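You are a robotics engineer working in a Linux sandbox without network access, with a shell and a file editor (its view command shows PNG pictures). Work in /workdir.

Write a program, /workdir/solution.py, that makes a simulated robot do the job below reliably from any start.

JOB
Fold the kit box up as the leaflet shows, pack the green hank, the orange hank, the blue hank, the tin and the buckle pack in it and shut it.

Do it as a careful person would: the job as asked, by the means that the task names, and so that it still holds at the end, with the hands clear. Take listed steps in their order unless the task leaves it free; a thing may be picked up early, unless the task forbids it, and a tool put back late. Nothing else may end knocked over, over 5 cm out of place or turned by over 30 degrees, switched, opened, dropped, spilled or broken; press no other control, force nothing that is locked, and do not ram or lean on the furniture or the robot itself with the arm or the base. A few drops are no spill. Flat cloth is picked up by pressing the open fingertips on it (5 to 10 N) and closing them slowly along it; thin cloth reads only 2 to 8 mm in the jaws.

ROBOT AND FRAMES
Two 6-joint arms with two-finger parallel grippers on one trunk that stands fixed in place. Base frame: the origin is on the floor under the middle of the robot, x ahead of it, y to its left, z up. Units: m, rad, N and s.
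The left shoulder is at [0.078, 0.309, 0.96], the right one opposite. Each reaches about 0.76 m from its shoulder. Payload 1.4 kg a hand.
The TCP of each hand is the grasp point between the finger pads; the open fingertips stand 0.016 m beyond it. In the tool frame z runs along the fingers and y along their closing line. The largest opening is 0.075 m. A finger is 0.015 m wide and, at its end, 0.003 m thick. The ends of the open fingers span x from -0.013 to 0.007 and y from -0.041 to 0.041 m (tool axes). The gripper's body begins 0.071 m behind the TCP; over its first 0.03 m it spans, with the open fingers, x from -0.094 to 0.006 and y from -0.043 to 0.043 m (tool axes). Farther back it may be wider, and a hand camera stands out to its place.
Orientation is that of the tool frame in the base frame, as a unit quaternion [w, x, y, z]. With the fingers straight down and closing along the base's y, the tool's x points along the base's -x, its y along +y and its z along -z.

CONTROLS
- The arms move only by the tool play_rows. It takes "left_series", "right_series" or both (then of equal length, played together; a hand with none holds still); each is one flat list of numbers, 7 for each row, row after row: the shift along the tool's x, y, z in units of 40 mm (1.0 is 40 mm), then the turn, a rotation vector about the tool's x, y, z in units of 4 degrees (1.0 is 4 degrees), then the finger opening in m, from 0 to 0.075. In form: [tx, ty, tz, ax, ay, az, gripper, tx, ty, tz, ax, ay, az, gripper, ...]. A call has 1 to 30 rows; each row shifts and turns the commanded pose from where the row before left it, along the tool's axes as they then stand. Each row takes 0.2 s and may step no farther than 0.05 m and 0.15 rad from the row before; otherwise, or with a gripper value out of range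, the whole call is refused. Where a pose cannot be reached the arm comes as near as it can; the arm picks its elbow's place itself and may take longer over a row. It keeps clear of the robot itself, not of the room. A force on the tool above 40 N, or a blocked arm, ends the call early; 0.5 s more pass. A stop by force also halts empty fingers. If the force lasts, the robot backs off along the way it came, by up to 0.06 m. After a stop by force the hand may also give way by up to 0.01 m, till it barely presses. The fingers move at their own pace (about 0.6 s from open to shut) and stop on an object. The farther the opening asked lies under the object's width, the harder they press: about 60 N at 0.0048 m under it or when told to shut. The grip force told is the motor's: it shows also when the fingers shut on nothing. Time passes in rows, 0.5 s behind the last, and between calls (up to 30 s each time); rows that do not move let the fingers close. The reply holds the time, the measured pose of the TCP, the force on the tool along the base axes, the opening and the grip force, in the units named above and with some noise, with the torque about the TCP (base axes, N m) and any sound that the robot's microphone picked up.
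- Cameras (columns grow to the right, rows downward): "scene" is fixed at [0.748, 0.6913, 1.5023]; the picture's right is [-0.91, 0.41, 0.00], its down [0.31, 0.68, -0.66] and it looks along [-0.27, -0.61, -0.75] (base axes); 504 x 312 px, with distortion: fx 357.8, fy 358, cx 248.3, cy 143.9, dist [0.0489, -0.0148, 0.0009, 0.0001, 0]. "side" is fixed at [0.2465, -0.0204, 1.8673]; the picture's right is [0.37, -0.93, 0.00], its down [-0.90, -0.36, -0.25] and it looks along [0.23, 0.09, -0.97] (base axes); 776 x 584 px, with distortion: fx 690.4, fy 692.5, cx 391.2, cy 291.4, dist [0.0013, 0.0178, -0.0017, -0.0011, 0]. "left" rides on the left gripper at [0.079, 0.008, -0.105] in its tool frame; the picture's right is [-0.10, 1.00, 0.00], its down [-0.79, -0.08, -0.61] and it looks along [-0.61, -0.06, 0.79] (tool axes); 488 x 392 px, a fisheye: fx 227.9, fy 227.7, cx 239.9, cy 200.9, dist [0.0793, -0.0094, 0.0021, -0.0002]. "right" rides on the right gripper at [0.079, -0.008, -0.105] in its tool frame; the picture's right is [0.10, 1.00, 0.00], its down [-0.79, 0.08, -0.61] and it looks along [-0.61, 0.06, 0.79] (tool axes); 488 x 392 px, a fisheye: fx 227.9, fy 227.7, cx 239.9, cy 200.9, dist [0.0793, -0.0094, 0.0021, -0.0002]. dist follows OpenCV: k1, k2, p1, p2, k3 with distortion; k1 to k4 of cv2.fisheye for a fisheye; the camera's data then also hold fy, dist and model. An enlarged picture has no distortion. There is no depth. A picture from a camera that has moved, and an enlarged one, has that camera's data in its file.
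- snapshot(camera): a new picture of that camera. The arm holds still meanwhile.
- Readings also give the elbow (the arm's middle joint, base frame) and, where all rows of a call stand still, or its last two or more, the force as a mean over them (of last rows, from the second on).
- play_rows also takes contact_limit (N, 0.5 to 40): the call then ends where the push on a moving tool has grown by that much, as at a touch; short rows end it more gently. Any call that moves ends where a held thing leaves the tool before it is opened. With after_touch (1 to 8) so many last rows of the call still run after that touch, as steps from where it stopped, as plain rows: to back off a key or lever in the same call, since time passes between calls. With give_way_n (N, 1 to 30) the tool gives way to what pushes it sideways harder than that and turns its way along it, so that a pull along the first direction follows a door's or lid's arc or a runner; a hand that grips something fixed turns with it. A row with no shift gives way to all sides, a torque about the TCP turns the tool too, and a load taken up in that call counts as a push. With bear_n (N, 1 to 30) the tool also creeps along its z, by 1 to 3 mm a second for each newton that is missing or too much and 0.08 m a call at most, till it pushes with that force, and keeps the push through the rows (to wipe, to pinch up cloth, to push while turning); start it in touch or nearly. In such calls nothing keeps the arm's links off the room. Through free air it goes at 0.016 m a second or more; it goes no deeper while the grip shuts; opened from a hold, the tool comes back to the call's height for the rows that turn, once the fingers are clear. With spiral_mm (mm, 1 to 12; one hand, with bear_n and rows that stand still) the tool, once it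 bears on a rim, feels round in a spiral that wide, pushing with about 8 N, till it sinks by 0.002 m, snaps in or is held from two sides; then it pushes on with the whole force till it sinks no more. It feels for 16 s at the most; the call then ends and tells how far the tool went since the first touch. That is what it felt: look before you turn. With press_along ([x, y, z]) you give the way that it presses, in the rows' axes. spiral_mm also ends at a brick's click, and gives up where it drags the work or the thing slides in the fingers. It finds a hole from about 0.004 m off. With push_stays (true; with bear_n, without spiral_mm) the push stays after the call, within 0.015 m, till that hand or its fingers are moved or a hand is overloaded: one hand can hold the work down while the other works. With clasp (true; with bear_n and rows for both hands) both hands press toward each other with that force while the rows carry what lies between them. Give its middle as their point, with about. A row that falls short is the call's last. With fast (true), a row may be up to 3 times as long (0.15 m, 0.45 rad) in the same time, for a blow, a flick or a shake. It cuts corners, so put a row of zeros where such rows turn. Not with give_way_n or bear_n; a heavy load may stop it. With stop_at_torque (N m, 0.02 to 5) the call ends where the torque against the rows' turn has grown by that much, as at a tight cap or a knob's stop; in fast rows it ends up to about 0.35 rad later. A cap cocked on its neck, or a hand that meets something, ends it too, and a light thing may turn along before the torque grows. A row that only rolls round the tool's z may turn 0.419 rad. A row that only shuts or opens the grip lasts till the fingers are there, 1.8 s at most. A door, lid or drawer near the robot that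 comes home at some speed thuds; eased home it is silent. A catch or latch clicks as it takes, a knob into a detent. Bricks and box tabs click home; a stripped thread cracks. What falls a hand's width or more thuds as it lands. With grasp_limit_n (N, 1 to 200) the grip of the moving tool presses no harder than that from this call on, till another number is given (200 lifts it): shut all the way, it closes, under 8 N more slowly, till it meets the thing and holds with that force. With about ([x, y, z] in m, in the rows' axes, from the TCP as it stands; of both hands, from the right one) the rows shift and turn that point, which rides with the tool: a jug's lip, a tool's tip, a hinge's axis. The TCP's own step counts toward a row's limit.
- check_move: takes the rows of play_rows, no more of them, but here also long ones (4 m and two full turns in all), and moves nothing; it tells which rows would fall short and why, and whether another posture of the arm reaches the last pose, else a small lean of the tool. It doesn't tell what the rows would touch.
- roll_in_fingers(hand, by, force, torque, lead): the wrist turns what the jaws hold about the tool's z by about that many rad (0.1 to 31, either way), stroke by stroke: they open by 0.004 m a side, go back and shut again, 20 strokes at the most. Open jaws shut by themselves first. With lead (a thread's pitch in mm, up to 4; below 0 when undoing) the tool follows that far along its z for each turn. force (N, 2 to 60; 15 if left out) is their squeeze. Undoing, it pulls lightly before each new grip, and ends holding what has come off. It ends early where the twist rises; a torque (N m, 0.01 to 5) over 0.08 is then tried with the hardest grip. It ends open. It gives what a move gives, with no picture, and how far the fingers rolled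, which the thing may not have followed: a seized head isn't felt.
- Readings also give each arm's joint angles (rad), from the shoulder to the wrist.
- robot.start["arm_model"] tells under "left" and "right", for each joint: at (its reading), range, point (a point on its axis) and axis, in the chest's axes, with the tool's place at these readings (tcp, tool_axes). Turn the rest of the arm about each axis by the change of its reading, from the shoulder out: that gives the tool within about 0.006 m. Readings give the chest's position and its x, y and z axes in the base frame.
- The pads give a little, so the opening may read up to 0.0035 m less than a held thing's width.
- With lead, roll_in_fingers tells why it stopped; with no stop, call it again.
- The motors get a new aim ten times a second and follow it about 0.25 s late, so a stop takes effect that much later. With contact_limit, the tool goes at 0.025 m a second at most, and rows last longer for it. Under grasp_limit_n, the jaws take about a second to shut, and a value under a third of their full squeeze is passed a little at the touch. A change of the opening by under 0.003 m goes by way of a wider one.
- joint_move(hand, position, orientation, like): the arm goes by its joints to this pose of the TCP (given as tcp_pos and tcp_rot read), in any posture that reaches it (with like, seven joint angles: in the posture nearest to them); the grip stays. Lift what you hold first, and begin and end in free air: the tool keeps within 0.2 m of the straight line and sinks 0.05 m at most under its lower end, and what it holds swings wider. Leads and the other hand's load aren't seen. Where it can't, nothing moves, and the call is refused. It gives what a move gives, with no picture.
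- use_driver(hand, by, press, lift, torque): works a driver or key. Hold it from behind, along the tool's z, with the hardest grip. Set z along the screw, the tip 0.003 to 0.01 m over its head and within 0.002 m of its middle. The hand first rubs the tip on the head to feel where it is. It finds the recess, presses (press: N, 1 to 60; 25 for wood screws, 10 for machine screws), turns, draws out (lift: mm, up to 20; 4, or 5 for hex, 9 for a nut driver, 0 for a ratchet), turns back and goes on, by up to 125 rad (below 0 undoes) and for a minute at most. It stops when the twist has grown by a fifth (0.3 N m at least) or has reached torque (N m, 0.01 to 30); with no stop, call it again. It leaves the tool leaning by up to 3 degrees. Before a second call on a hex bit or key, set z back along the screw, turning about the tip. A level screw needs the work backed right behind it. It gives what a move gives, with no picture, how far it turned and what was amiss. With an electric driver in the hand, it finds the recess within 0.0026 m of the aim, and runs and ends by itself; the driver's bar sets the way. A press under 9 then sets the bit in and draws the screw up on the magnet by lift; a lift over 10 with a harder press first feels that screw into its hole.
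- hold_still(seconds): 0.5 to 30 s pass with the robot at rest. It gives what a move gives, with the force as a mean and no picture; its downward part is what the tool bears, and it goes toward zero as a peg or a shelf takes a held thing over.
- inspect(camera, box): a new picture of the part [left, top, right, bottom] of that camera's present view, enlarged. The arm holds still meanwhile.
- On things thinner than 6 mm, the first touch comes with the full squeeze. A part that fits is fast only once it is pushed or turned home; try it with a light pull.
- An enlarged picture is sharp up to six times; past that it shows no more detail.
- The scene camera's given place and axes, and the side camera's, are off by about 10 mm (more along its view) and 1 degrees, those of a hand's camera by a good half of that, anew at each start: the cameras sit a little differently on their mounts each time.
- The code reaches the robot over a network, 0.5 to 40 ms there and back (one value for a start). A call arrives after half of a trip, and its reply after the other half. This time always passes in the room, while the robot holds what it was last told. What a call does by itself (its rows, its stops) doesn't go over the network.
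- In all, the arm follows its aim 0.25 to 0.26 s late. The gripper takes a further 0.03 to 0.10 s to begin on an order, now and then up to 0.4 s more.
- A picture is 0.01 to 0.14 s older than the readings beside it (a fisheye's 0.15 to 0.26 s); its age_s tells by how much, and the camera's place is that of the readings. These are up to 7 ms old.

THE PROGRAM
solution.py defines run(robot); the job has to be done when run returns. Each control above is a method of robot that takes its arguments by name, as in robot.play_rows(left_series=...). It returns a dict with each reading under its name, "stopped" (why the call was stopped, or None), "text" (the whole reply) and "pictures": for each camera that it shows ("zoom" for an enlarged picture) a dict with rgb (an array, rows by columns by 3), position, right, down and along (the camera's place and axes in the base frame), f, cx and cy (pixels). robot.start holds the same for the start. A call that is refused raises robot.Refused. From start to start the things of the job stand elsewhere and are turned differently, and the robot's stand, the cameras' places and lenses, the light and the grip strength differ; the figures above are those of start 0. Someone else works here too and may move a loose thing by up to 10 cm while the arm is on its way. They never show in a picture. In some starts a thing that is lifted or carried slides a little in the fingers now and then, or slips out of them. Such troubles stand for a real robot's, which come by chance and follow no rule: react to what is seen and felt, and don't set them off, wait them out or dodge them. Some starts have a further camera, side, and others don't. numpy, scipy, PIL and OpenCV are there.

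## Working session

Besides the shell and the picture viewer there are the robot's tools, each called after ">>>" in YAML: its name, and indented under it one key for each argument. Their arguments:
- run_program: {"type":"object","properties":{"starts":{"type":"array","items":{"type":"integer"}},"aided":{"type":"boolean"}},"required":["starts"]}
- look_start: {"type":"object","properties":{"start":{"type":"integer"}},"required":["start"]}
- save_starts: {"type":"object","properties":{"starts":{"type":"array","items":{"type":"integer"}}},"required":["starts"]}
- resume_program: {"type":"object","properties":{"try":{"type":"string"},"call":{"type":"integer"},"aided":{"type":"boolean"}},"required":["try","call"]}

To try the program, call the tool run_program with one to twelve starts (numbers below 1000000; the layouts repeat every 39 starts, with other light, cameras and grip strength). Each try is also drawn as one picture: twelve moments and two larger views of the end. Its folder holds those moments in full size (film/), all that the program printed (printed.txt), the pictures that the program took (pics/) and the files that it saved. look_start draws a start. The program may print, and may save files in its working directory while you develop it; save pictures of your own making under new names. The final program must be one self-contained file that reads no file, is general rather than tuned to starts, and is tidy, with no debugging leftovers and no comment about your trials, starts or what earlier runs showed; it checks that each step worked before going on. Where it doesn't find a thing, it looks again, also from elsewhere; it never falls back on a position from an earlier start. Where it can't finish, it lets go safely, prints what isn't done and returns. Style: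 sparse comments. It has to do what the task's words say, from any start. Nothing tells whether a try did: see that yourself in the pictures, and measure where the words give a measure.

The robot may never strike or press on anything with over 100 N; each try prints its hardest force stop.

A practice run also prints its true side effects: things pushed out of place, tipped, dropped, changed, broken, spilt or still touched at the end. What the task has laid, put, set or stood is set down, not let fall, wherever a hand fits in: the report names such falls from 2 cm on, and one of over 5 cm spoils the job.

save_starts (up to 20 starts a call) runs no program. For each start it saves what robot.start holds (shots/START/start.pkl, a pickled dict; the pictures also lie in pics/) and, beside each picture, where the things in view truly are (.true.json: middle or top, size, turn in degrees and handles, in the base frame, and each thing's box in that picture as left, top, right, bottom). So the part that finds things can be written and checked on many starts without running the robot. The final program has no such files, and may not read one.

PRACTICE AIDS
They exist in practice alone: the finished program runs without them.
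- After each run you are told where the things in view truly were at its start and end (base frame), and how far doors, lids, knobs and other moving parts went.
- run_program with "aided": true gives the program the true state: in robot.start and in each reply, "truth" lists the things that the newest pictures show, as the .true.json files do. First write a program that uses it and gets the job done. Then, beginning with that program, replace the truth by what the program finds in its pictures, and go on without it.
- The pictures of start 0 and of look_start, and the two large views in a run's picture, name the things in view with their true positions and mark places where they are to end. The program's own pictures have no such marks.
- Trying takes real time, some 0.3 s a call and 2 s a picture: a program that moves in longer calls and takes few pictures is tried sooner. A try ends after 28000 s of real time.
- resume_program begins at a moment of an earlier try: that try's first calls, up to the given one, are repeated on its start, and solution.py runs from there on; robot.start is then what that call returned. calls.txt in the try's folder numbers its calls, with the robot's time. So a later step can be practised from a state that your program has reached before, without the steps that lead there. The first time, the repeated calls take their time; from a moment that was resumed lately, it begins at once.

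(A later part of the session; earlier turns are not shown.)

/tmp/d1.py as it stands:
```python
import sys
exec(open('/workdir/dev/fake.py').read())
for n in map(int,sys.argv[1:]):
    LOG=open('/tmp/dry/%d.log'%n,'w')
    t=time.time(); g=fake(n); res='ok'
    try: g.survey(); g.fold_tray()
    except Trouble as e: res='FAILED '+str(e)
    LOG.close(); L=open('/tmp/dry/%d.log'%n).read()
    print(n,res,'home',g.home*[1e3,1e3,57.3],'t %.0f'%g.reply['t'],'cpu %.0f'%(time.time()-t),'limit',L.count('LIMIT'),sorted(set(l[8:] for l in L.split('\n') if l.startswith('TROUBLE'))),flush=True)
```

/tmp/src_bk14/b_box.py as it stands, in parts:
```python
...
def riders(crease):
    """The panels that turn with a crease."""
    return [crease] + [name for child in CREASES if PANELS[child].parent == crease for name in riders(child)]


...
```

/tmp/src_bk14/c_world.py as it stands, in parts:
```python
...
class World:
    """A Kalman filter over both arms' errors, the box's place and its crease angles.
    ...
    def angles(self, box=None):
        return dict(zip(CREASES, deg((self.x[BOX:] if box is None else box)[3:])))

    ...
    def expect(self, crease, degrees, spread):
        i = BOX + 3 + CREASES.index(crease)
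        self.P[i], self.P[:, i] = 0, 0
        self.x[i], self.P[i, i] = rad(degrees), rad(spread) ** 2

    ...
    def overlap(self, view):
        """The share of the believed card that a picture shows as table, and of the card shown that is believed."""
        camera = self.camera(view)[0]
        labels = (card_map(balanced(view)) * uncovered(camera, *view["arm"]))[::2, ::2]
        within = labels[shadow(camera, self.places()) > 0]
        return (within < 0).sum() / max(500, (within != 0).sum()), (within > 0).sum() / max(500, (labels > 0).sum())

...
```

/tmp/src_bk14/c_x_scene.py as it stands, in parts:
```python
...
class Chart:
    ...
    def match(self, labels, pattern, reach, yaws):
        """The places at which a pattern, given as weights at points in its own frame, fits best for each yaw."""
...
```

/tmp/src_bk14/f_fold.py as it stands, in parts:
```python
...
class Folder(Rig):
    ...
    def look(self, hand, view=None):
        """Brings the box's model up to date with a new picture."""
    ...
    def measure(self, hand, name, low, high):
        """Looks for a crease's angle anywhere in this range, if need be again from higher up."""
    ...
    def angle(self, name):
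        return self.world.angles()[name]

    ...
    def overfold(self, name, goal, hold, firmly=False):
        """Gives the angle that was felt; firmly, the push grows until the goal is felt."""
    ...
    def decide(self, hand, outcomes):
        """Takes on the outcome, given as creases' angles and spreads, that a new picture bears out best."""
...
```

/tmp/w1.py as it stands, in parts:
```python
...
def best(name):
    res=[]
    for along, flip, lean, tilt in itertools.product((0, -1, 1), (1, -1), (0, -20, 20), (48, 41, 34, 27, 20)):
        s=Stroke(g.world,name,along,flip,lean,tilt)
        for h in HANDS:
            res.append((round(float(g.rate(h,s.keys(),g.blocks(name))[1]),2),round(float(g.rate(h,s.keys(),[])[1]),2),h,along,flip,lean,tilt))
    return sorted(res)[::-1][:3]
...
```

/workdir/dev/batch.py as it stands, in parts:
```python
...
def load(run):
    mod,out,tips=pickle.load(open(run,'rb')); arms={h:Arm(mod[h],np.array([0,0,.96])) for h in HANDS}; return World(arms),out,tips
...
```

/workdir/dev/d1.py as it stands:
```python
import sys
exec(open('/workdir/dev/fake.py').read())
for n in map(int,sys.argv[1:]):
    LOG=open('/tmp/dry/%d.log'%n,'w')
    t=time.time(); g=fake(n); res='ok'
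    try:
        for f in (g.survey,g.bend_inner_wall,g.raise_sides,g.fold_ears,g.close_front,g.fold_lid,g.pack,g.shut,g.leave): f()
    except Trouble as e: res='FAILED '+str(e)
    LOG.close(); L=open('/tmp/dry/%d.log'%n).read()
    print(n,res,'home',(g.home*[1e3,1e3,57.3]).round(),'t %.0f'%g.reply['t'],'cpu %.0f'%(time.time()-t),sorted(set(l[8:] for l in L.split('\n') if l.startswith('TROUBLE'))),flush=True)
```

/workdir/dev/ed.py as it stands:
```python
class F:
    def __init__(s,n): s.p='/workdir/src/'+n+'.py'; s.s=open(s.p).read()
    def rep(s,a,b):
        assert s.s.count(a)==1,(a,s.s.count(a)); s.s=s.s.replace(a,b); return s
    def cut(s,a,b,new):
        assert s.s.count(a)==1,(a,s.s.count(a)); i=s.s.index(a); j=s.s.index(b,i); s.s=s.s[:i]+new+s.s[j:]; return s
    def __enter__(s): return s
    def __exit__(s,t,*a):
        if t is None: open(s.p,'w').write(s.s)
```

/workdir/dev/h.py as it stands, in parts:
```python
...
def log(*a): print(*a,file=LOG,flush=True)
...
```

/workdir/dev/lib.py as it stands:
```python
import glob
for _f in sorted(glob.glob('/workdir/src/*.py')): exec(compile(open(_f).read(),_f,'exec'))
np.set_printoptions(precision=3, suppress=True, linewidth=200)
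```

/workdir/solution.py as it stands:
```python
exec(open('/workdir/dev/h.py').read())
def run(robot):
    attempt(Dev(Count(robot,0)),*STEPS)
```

```bash
cd /workdir; cat dev/h.py | head -120; python3 - <<'E'
import sys
sys.path.insert(0,'/workdir/dev')
from ed import F
with F('f_fold') as f:
    f.rep('''            self.world.expect("inner wall", 0.7 * angle, 10)
        else:
            self.world.expect(name, angle, 12)
        self.look(hand)
''','''            self.world.expect("inner wall", 0.7 * angle, 10)
            self.look(hand)
        else:
            self.decide(hand, [{name: (angle, 12)}, {name: (self.angle(name) + 3, 5)}], 0.01)
''')
    f.rep('''    def decide(self, hand, outcomes):
        """Takes on the outcome, given as creases' angles and spreads, that a new picture bears out best."""
        world, view, results = self.world, self.view(hand), []
        start = world.x, world.P
        for outcome in outcomes:
''','''    def decide(self, hand, outcomes, odds=0.0):
        """Takes on the outcome, given as creases' angles and spreads, that a new picture bears out best."""
        world, view, results = self.world, self.view(hand), []
        start = world.x, world.P
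        for i, outcome in enumerate(outcomes):
''')
    f.rep('''np.dot(world.overlap(view), (-3, 2)), world.x, world.P))
        log("decide", [round(r[0], 2) for r in results])''','''np.dot(world.overlap(view), (-3, 2)) - i * odds, world.x, world.P))
        log("decide", [round(r[0], 3) for r in results], [[round(world.angles(r[1][BOX:])[n]) for n in outcomes[0]][:2] for r in results])''')
    f.rep('''        if not felt:
            self.measure(hand, name, 0, 115)''','''        if not 0 < felt < 172:
            self.measure(hand, name, 0, 115)''')
    f.rep('''        return self.angle(side) < 76 and max(map(self.angle, riders(side)[1:])) < 40
''','''        ear = max(map(self.angle, riders(side)[1:]))
        return ear < 40 and self.angle(side) < (76 if ear < 15 else 60)
''')
    f.rep('''            cost = abs(tilt - wanted) / 12 + 0.2 * abs(along) + abs(lean) / 50
''','''            cost = abs(tilt - wanted) / 12 + 0.2 * abs(along) + abs(lean) / (25 if name in WINGS else 50)
''')
with F('g_job') as f:
    f.rep('''            folds.append(max(felt, goal - 4) if name in SIDES else last)
''','''            if self.angle(name) > 20:
                folds.append(max(felt, goal - 4) if name in SIDES else last)
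''')
    f.rep('act, 18, 1.7)','act, 24, 1.7)')
    f.rep('''        side = PANELS[name].parent

        def act():''','''        side, nudges = PANELS[name].parent, []

        def act():''')
    f.rep('''                self.overfold(side, 151, 25, True)
''','''                self.overfold(side, 151, 25, True)
            elif self.angle(side) < 76 and self.angle(name) < 40 and len(nudges) < 2:
                nudges.append(self.overfold(side, 103, 10))
''')
    f.rep('''lambda: self.angle(name) > 86, act, 12)''','''lambda: self.angle(name) > 86, act, 15)''')
E
```

```text
# development harness: logging, checkpoints
import sys,os,pickle,glob,time
exec(open('/workdir/dev/lib.py').read())
import types; sys.modules['job']=types.ModuleType('job'); Place.__module__='job'; sys.modules['job'].Place=Place
LOG=open('log.txt','a') if 'runs' in os.getcwd() else sys.stdout
def log(*a): print(*a,file=LOG,flush=True)
def save(path,rgb): cv2.imwrite(path,np.ascontiguousarray(rgb[...,::-1]))
def draw(c,places,k=1,col=(0,255,0)):
    im=cv2.resize(c['rgb'],None,fx=k,fy=k,interpolation=cv2.INTER_CUBIC)
    for n,(R,t) in places.items():
        P=np.c_[PANELS[n].outline,np.full(len(PANELS[n].outline),CARD/2)]@R.T+t
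        Q=np.concatenate([np.linspace(a,b,8) for a,b in zip(P,np.roll(P,-1,0))])
        u=(project(c,Q)+.5)*k-.5
        cv2.polylines(im,[np.round(u*16).clip(-1e6,1e6).astype(np.int32)],True,col,1,cv2.LINE_AA,4)
    return im
def truth(g):
    T=g.reply.get('truth') or []
    return {t['name'][8:]:round(t['now']) for t in T if 'now' in t and t['name'].startswith('kit') and abs(t['now'])>.6},[(*t['centre'][:2],t['yaw'],t['tilt']) for t in T if t['name']=='kit box']
f1=lambda v:' '.join('%.0f'%x for x in v)
def state(g,tag,hs=HANDS):
    R0,t0=g.world.frame(); out=['%.0f'%g.reply['t'],tag]; o=np.array([0,0,TIP])
    for h in hs:
        p,R=g.pose(h); a,B=g.world.tool(h,g.aim[h])
        out+=[h[0].upper(),'tip',f1(R0.T@(p+R@o-t0)*1e3),'| miss',f1(R0.T@(a+B@o-p-R@o)*1e3),'| F',f1(R0.T@np.array(g.reply[h+'_contact_force'])),'| w %.1f g %.0f'%(g.opening(h)*1e3,g.reply[h+'_grip_force'])]
    if os.path.exists('/workdir/JE'): out+=['je',deg(g.sent(hs[0])-g.q[hs[0]]).round(1)]
    out+=[l for l in g.reply['text'].split('\n') if not l.startswith(('left','right','chest','t:'))]
    if 'truth' in g.reply: out+=truth(g)
    log(*out)
def keep(g,tag=''):
    os.makedirs('st',exist_ok=True); d={k:v for k,v in g.__dict__.items() if k not in('robot','world','arms','reply')}; d['fixed']=g.world.fixed; d['table']=g.world.table
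    pickle.dump((d,g.world.x,g.world.P,g.robot.start.get('arm_model')),open('st/%.1f.pkl'%g.reply['t'],'wb')); log('keep',tag,'t',g.reply['t'],'call',getattr(g.robot,'n','?'))
class Count:
    def __init__(s,robot,n): s.robot=robot; s.start=robot.start; s.Refused=robot.Refused; s.n=n; s.t=robot.start['t']
    def __getattr__(s,name):
        f=getattr(s.robot,name)
        def call(**k):
            r=f(**k); s.n+=1; return r
        return call
def resume(robot,run,cls,n=0):
    f=min(glob.glob(f'/workdir/runs/{run if run[-1]==chr(47) else run+chr(42)}/st/*.pkl'),key=lambda x:abs(float(os.path.basename(x)[:-4])-robot.start['t'])); log('from',f,robot.start['t'])
    d,x,P,m=pickle.load(open(f,'rb')); robot.start['arm_model']=m; robot.start.setdefault('chest position',[0,0,.96])
    g=cls(Count(robot,n)); g.__dict__.update(d); g.world.x,g.world.P=x,P; g.world.fixed=d.get('fixed',set()); g.world.table=d.get('table',g.world.table); return g
NS=[0]
def show(g,v,k=1):
    NS[0]+=1; os.makedirs('my',exist_ok=True); save('my/%03d.png'%NS[0],draw(g.world.camera(v)[0],g.world.places(),k))
    pickle.dump((v,g.world.x,g.world.P,g.reply.get('truth'),getattr(g.world,'prior',None)),open('my/%03d.pkl'%NS[0],'wb'))
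def peek(g,at,half=50,cam='side'):
    c=pickle.load(open('/workdir/shots/%d/start.pkl'%int(os.getcwd().split('start')[-1].split('_')[0]),'rb'))['pictures'][cam]; R0,t0=g.world.frame()
    u=project(c,R0@mm(at)+t0); H,W=c['rgb'].shape[:2]; hy=half*H/W; x=np.clip(u[0],half,W-half); y=np.clip(u[1],hy,H-hy)
    z=g.robot.inspect(camera=cam,box=[int(x-half),int(y-hy),int(x+half),int(y+hy)])['pictures']['zoom']
    NS[0]+=1; os.makedirs('my',exist_ok=True); save('my/%03d.png'%NS[0],z['rgb'])
_fit=World.fit
def _fit2(w,v): w.prior=(w.x.copy(),w.P.copy()); return _fit(w,v)
World.fit=_fit2
class Dev(Job):
    def go(s,goals,*a):
        super().go(goals,*a); s.record(goals)
    def record(s,goals):
        with open('arrivals.txt','a') as f:
            for h in goals: print(s.reply['t'],HANDS.index(h),*np.r_[s.aim[h],s.lead[h],s.q[h]].round(4),file=f)
    def seen(s,v,m): show(s,v); log('  look',NS[0],v['hand'],'%.2f'%m,{k:round(a) for k,a in s.world.angles().items() if abs(a)>1},s.world.x[BOX:BOX+3]*[1e3,1e3,57.3])
    def trace(s,tag,h,*a):
        if a and isinstance(a[0],Stroke): k=a[0]; log('  stroke',k.name,'flip',k.flip,'lean',k.lean,'tilt',k.tilt,'along',k.along,'pin %.1f shut %.1f'%(k.pin*1e3,k.shut*1e3))
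        if tag.startswith('KEEP'):
            if 'truth' in s.robot.start: full(s,tag)
            return keep(s,tag)
        state(s,tag,[h] if h else HANDS)
def calib(g,b):
    w=g.world; w.x[BOX:BOX+3]=b
    for k,(p,yaw,pitch,roll) in enumerate([([.36,.2,.95],35,0,0),([.46,.17,.86],0,28,17),([.42,.16,.84],75,6,-17)]):
        g.go({h:Key(np.array(p)*[1,sg,1]+[0,.03,0],turn(EZ,-sg*yaw)@expm(rad([sg*roll,-pitch,0]))@DOWN,OPEN) for h,sg in zip(HANDS,(1,-1))})
        for h in HANDS:
            v=g.view(h); w.see_fingertips(v); g.seen(v,w.fit(v))
def zoomhand(g,h,box=(150,120,330,260)):
    z=g.robot.inspect(camera=h,box=list(box))['pictures']['zoom']; NS[0]+=1; os.makedirs('my',exist_ok=True); save('my/%03d.png'%NS[0],z['rgb'])
def spy(g,h,c,at,half=40):
    R0,t0=g.world.frame(); u=project(c,R0@mm(at)+t0); x=np.clip(u[0],half,488-half); y=np.clip(u[1],half*.7,392-half*.7); zoomhand(g,h,[int(x-half),int(y-half*.7),int(x+half),int(y+half*.7)])
def bk(g,tip,z,y,w=0.,F=(0,0,0)):
    R0,t0=g.world.frame(); return fingertip(R0@mm(tip)+t0,R0@axes(np.array(z,float),np.array(y,float)),w,R0@np.array(F,float))
class Null:
    def __init__(s,r): s.start=r.start; s.Refused=r.Refused
    def __getattr__(s,n): return lambda **k:{**s.start,'stopped':None,'text':''}
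def full(g,tag,cam='side'):
    r=g.robot.snapshot(camera=cam); NS[0]+=1; os.makedirs('my',exist_ok=True); save('my/%03d.png'%NS[0],r['pictures'][cam]['rgb'])
    if 'truth' in r: g.reply['truth']=r['truth']
    state(g,tag)

def attempt(g,*steps):
    import traceback
    try:
        for n in steps: getattr(g,n)()
        log('ALL DONE')
    except Trouble as e: log('GAVE UP',e)
    except Exception: log(traceback.format_exc())
    g.leave(); full(g,'end','scene')
STEPS=('survey','bend_inner_wall','raise_sides','fold_ears','close_front','fold_lid','pack','shut')
```

```bash
cd /workdir; cat > dev/dc.py <<'E'
import sys,re,glob,ast,pickle
exec(open('/workdir/dev/lib.py').read())
from multiprocessing import Pool
jobs=[]
for d in sorted(glob.glob('/workdir/runs/1[01]*_start*')):
    try: L=open(d+'/log.txt').read().split('\n')
    except: continue
    for i,l in enumerate(L):
        m=re.match(r'  stroke (.*) flip (\S+) lean (\S+) tilt (\S+) along (\S+)',l)
        if not m or m.group(1)=='wall top': continue
        name=m.group(1); key={'left wing':'left lid wing','right wing':'right lid wing','flap':'lid flap'}.get(name,name)
        def tr(l):
            k=re.findall(r'\{[^}]*\}',l); return ast.literal_eval(k[-1]) if k else None
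        a=tr(L[i+1]); n=None
        if a is None: continue
        for l2 in L[i+2:i+14]:
            if l2.startswith('  look'): n=int(l2.split()[1])
            if re.match(r'\d+ after',l2): break
        else: continue
        if n: jobs.append((d,n,name,a.get(key,0),tr(l2).get(key,0)))
def work(j):
    d,n,name,before,true=j
    v,x,P,T,prior=pickle.load(open(f'{d}/my/{n:03d}.pkl','rb'))
    st=pickle.load(open(sorted(glob.glob(d+'/st/*.pkl'),key=lambda f:float(f.split('/')[-1][:-4]))[0],'rb'))
    arms={h:Arm(st[3][h],np.array([0,0,.96])) for h in HANDS}
    w=World(arms); w.table=st[0]['table']
    if name.split()[-1] in('wing','flap'): w.fixed=set(CREASES)-{'back wall','lid','flap','left wing','right wing'}
    res=[]
    for k in (0,1):
        w.x,w.P=prior[0].copy(),prior[1].copy()
        if k: w.expect(name,before+3,5)
        s=w.fit(v)+np.dot(w.overlap(v),(-3,2)); res.append((round(float(s),3),round(w.angles()[name])))
    return d[14:],n,name,before,true,res
if __name__=='__main__':
    print(len(jobs))
    R=[]
    with Pool(8) as p:
        for r in p.imap(work,jobs):
            R.append(r)
            (s0,a0),(s1,a1)=r[5]
            if abs(a0-a1)>8 and (abs(s0-s1)<0.12 or abs((a0 if s0>s1-.01 else a1)-r[4])>8) or min(abs(a0-r[4]),abs(a1-r[4]))>8: print(r,'WRONG' if abs((a0 if s0>s1-.01 else a1)-r[4])>8 else '')
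    print('old wrong',sum(abs(r[5][0][1]-r[4])>8 for r in R))
E
nproc; time OMP_NUM_THREADS=1 python3 dev/dc.py 2>&1 | tail -60
```

```text
2
496
multiprocessing.pool.RemoteTraceback: 
"""
Traceback (most recent call last):
  File "/workdir/dev/dc.py", line 24, in work
    st=pickle.load(open(sorted(glob.glob(d+'/st/*.pkl'),key=lambda f:float(f.split('/')[-1][:-4]))[0],'rb'))
ModuleNotFoundError: No module named 'job'
"""

The above exception was the direct cause of the following exception:

Traceback (most recent call last):
  File "/workdir/dev/dc.py", line 38, in <module>
    for r in p.imap(work,jobs):
             ~~~~~~^^^^^^^^^^^
ModuleNotFoundError: No module named 'job'
real	0m0.750s
user	0m0.462s
sys	0m0.157s
```

```bash
cd /workdir; sed -i "s#exec(open('/workdir/dev/lib.py').read())#exec(open('/workdir/dev/h.py').read())#; s/Pool(8)/Pool(2)/" dev/dc.py; time OMP_NUM_THREADS=1 timeout 500 python3 dev/dc.py 2>&1 | tail -70
```

```text
496
('101_start117', 26, 'left side', 0, 15, [(2.721, 18), (2.721, 8)]) 
multiprocessing.pool.RemoteTraceback: 
"""
Traceback (most recent call last):
  File "/workdir/dev/dc.py", line 24, in work
    st=pickle.load(open(sorted(glob.glob(d+'/st/*.pkl'),key=lambda f:float(f.split('/')[-1][:-4]))[0],'rb'))
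                        ~~~~~~~~~~~~~~~~~~~~~~~~~~~~~~~~~~~~~~~~~~~~~~~~~~~~~~~~~~~~~~~~~~~~~~~~~~^^^
IndexError: list index out of range
"""

The above exception was the direct cause of the following exception:

Traceback (most recent call last):
  File "/workdir/dev/dc.py", line 38, in <module>
    for r in p.imap(work,jobs):
             ~~~~~~^^^^^^^^^^^
IndexError: list index out of range
real	0m3.375s
user	0m6.004s
sys	0m0.212s
```

```bash
cd /workdir; sed -i "s#    try: L=open(d+'/log.txt').read().split('\\\\n')#    if not glob.glob(d+'/st/*.pkl'): continue\n&#" dev/dc.py; sed -n 5,9p dev/dc.py; time OMP_NUM_THREADS=1 timeout 500 python3 dev/dc.py 2>&1 | tail -70
```

```text
for d in sorted(glob.glob('/workdir/runs/1[01]*_start*')):
    if not glob.glob(d+'/st/*.pkl'): continue
    try: L=open(d+'/log.txt').read().split('\n')
    except: continue
    for i,l in enumerate(L):
488
('101_start117', 26, 'left side', 0, 15, [(2.721, 18), (2.721, 8)]) 
('103_start159', 26, 'left side', 0, 16, [(2.745, 22), (2.735, 10)]) 
('103_start161', 31, 'left side', 0, 19, [(2.812, 17), (2.798, 5)]) 
('103_start165', 24, 'left side', 0, 16, [(2.732, 22), (2.744, 11)]) 
('103_start189', 9, 'inner wall', 10, 20, [(2.928, 28), (2.927, 16)]) 
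('103_start189', 79, 'left wing', 0, 19, [(2.93, 20), (2.932, 11)]) 
('103_start193', 81, 'left wing', 0, 0, [(2.877, 38), (2.955, 1)]) 
('103_start193', 88, 'left wing', 1, 5, [(2.877, 34), (2.945, 6)]) 
('103_start193', 91, 'left wing', 5, 19, [(2.94, 23), (2.941, 14)]) 
('104_start166', 94, 'flap', 0, 19, [(2.725, 19), (2.674, 6)]) 
('104_start167', 79, 'left wing', 3, 8, [(2.81, 33), (2.881, 8)]) 
('104_start167', 98, 'flap', 0, 19, [(2.777, 18), (2.74, 9)]) 
('104_start168', 20, 'left side', 0, 16, [(2.761, 21), (2.758, 11)]) 
('104_start200', 27, 'left side', 0, 16, [(2.596, 20), (2.61, 11)]) 
('104_start200', 76, 'left wing', 1, 17, [(2.814, 20), (2.814, 10)]) 
('104_start204', 16, 'right side', 1, 18, [(2.707, 20), (2.666, 10)]) 
('104_start204', 22, 'left side', -11, 0, [(2.843, 59), (2.844, -1)]) WRONG
('104_start232', 79, 'left wing', 0, 6, [(2.871, 34), (2.945, 7)]) 
('105_start243', 25, 'left side', 16, 19, [(2.713, 31), (2.712, 30)]) WRONG
('105_start243', 89, 'flap', 1, 18, [(2.702, 18), (2.661, 2)]) 
('105_start252', 84, 'left wing', 0, 20, [(2.92, 20), (2.918, 11)]) 
('105_start255', 91, 'flap', 0, 19, [(2.695, 18), (2.65, 6)]) 
('105_start256', 67, 'left wing', 0, 24, [(2.882, 24), (2.854, 9)]) 
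('105_start256', 75, 'right wing', 10, 26, [(2.511, 26), (2.482, 16)]) 
('105_start256', 85, 'flap', 0, 21, [(2.69, 19), (2.663, 9)]) 
('105_start256', 87, 'flap', 21, 28, [(2.24, 66), (2.241, 66)]) WRONG
('108_start1045', 91, 'left wing', 0, 0, [(2.927, 40), (2.934, 1)]) WRONG
('108_start1045', 95, 'left wing', 1, 1, [(2.933, 39), (2.945, 1)]) 
('108_start1045', 102, 'left wing', 1, 4, [(2.924, 37), (2.927, 5)]) WRONG
('108_start1084', 96, 'flap', 0, 19, [(2.706, 19), (2.672, 9)]) 
('108_start1089', 5, 'inner wall', 5, 23, [(2.884, 27), (2.886, 18)]) 
('108_start1089', 114, 'flap', 1, 19, [(2.936, 19), (2.889, 9)]) 
('110_start1045', 117, 'left wing', 0, 0, [(2.861, 40), (2.937, 1)]) 
('110_start1045', 128, 'left wing', 1, 7, [(2.889, 33), (2.95, 7)]) 
('110_start1045', 135, 'left wing', 7, 9, [(2.866, 30), (2.931, 10)]) 
('110_start1050', 14, 'left side', 0, 17, [(2.865, 17), (2.825, 3)]) 
old wrong 15
real	1m32.277s
user	2m57.247s
sys	0m4.283s
```

```bash
cd /workdir; python3 - <<'E'
import sys
sys.path.insert(0,'/workdir/dev')
from ed import F
with F('f_fold') as f:
    f.rep(''', 5)}], 0.01)''',''', 5)}])''')
    f.rep('''outcomes, odds=0.0):''','''outcomes):''')
    f.rep('''        for i, outcome in enumerate(outcomes):
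''','''        for outcome in outcomes:
''')
    f.rep(''' - i * odds, world.x''',''', world.x''')
E
cat dev/build.py; (timeout 280 python3 dev/d1.py 31 36 2>&1 | tail -12)
```

```text
# builds the self-contained program: python3 dev/build.py [out]
import ast,glob,re,sys
text=''.join(open(f).read() for f in sorted(glob.glob('/workdir/src/*.py')))
def hook(n):
    if isinstance(n,ast.FunctionDef) and n.name in('seen','trace','log'): return True
    if isinstance(n,ast.Expr) and isinstance(n.value,ast.Call):
        f=n.value.func
        return isinstance(f,ast.Name) and f.id=='log' or isinstance(f,ast.Attribute) and f.attr in('trace','seen')
lines=text.split('\n'); drop=set()
for n in ast.walk(ast.parse(text)):
    if hook(n):
        if 'world.fit(' in ast.unparse(n): print('!! hook with effect',ast.unparse(n))
        drop|=set(range(n.lineno-1,n.end_lineno+(isinstance(n,ast.FunctionDef))))
text='\n'.join(l for i,l in enumerate(lines) if i not in drop)
text=text.replace('.get("opening", OPEN)','["opening"]')
for _ in range(2):
    lines=text.split('\n')
    for n in ast.walk(ast.parse(text)):
        if isinstance(n,ast.ExceptHandler) and n.name and not any(isinstance(m,ast.Name) and m.id==n.name for m in ast.walk(n)):
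            lines[n.lineno-1]=lines[n.lineno-1].replace(' as '+n.name,'')
    text='\n'.join(lines)
text=re.sub(r'\n{4,}','\n\n\n',text).rstrip()+'\n'
tree=ast.parse(text)
loads={n.id for n in ast.walk(tree) if isinstance(n,ast.Name) and isinstance(n.ctx,ast.Load)}|{n.attr for n in ast.walk(tree) if isinstance(n,ast.Attribute) and isinstance(n.ctx,ast.Load)}
for n in ast.walk(tree):
    if isinstance(n,(ast.FunctionDef,ast.ClassDef)) and n.name not in loads and n.name not in('run','__init__'): print('unused def',n.name)
    if isinstance(n,ast.FunctionDef):
        st={m.id for m in ast.walk(n) if isinstance(m,ast.Name) and isinstance(m.ctx,ast.Store)}|{a.arg for a in n.args.args}
        ld={m.id for m in ast.walk(n) if isinstance(m,ast.Name) and isinstance(m.ctx,ast.Load)}
        if st-ld-{'_','self'}: print('unused in',n.name,st-ld-{'_','self'})
    if isinstance(n,(ast.Import,ast.ImportFrom)):
        for a in n.names:
            if (a.asname or a.name) not in loads: print('unused import',a.name)
for n in tree.body:
    if isinstance(n,ast.Assign):
        for m in ast.walk(n):
            if isinstance(m,ast.Name) and isinstance(m.ctx,ast.Store) and m.id.isupper() and m.id not in loads: print('unused const',m.id)
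out=sys.argv[1] if len(sys.argv)>1 else '/workdir/build.py'
open(out,'w').write(text); print(out,len(text.split('\n')),'lines; longest',max(map(len,text.split('\n'))))
31 ok home [405. -40.   0.] t 537 cpu 22 []
36 ok home [415.  80. 186.] t 537 cpu 22 []
```

```bash
cd /workdir; cp -r src /tmp/src_bk15; python3 dev/build.py solution.py; cp solution.py /tmp/solution_111.py; python3 -c "
for s in range(1100,1180): print(s,s%39,end=' | ')"
```

```text
solution.py 2591 lines; longest 131
1100 8 | 1101 9 | 1102 10 | 1103 11 | 1104 12 | 1105 13 | 1106 14 | 1107 15 | 1108 16 | 1109 17 | 1110 18 | 1111 19 | 1112 20 | 1113 21 | 1114 22 | 1115 23 | 1116 24 | 1117 25 | 1118 26 | 1119 27 | 1120 28 | 1121 29 | 1122 30 | 1123 31 | 1124 32 | 1125 33 | 1126 34 | 1127 35 | 1128 36 | 1129 37 | 1130 38 | 1131 0 | 1132 1 | 1133 2 | 1134 3 | 1135 4 | 1136 5 | 1137 6 | 1138 7 | 1139 8 | 1140 9 | 1141 10 | 1142 11 | 1143 12 | 1144 13 | 1145 14 | 1146 15 | 1147 16 | 1148 17 | 1149 18 | 1150 19 | 1151 20 | 1152 21 | 1153 22 | 1154 23 | 1155 24 | 1156 25 | 1157 26 | 1158 27 | 1159 28 | 1160 29 | 1161 30 | 1162 31 | 1163 32 | 1164 33 | 1165 34 | 1166 35 | 1167 36 | 1168 37 | 1169 38 | 1170 0 | 1171 1 | 1172 2 | 1173 3 | 1174 4 | 1175 5 | 1176 6 | 1177 7 | 1178 8 | 1179 9 | 
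```

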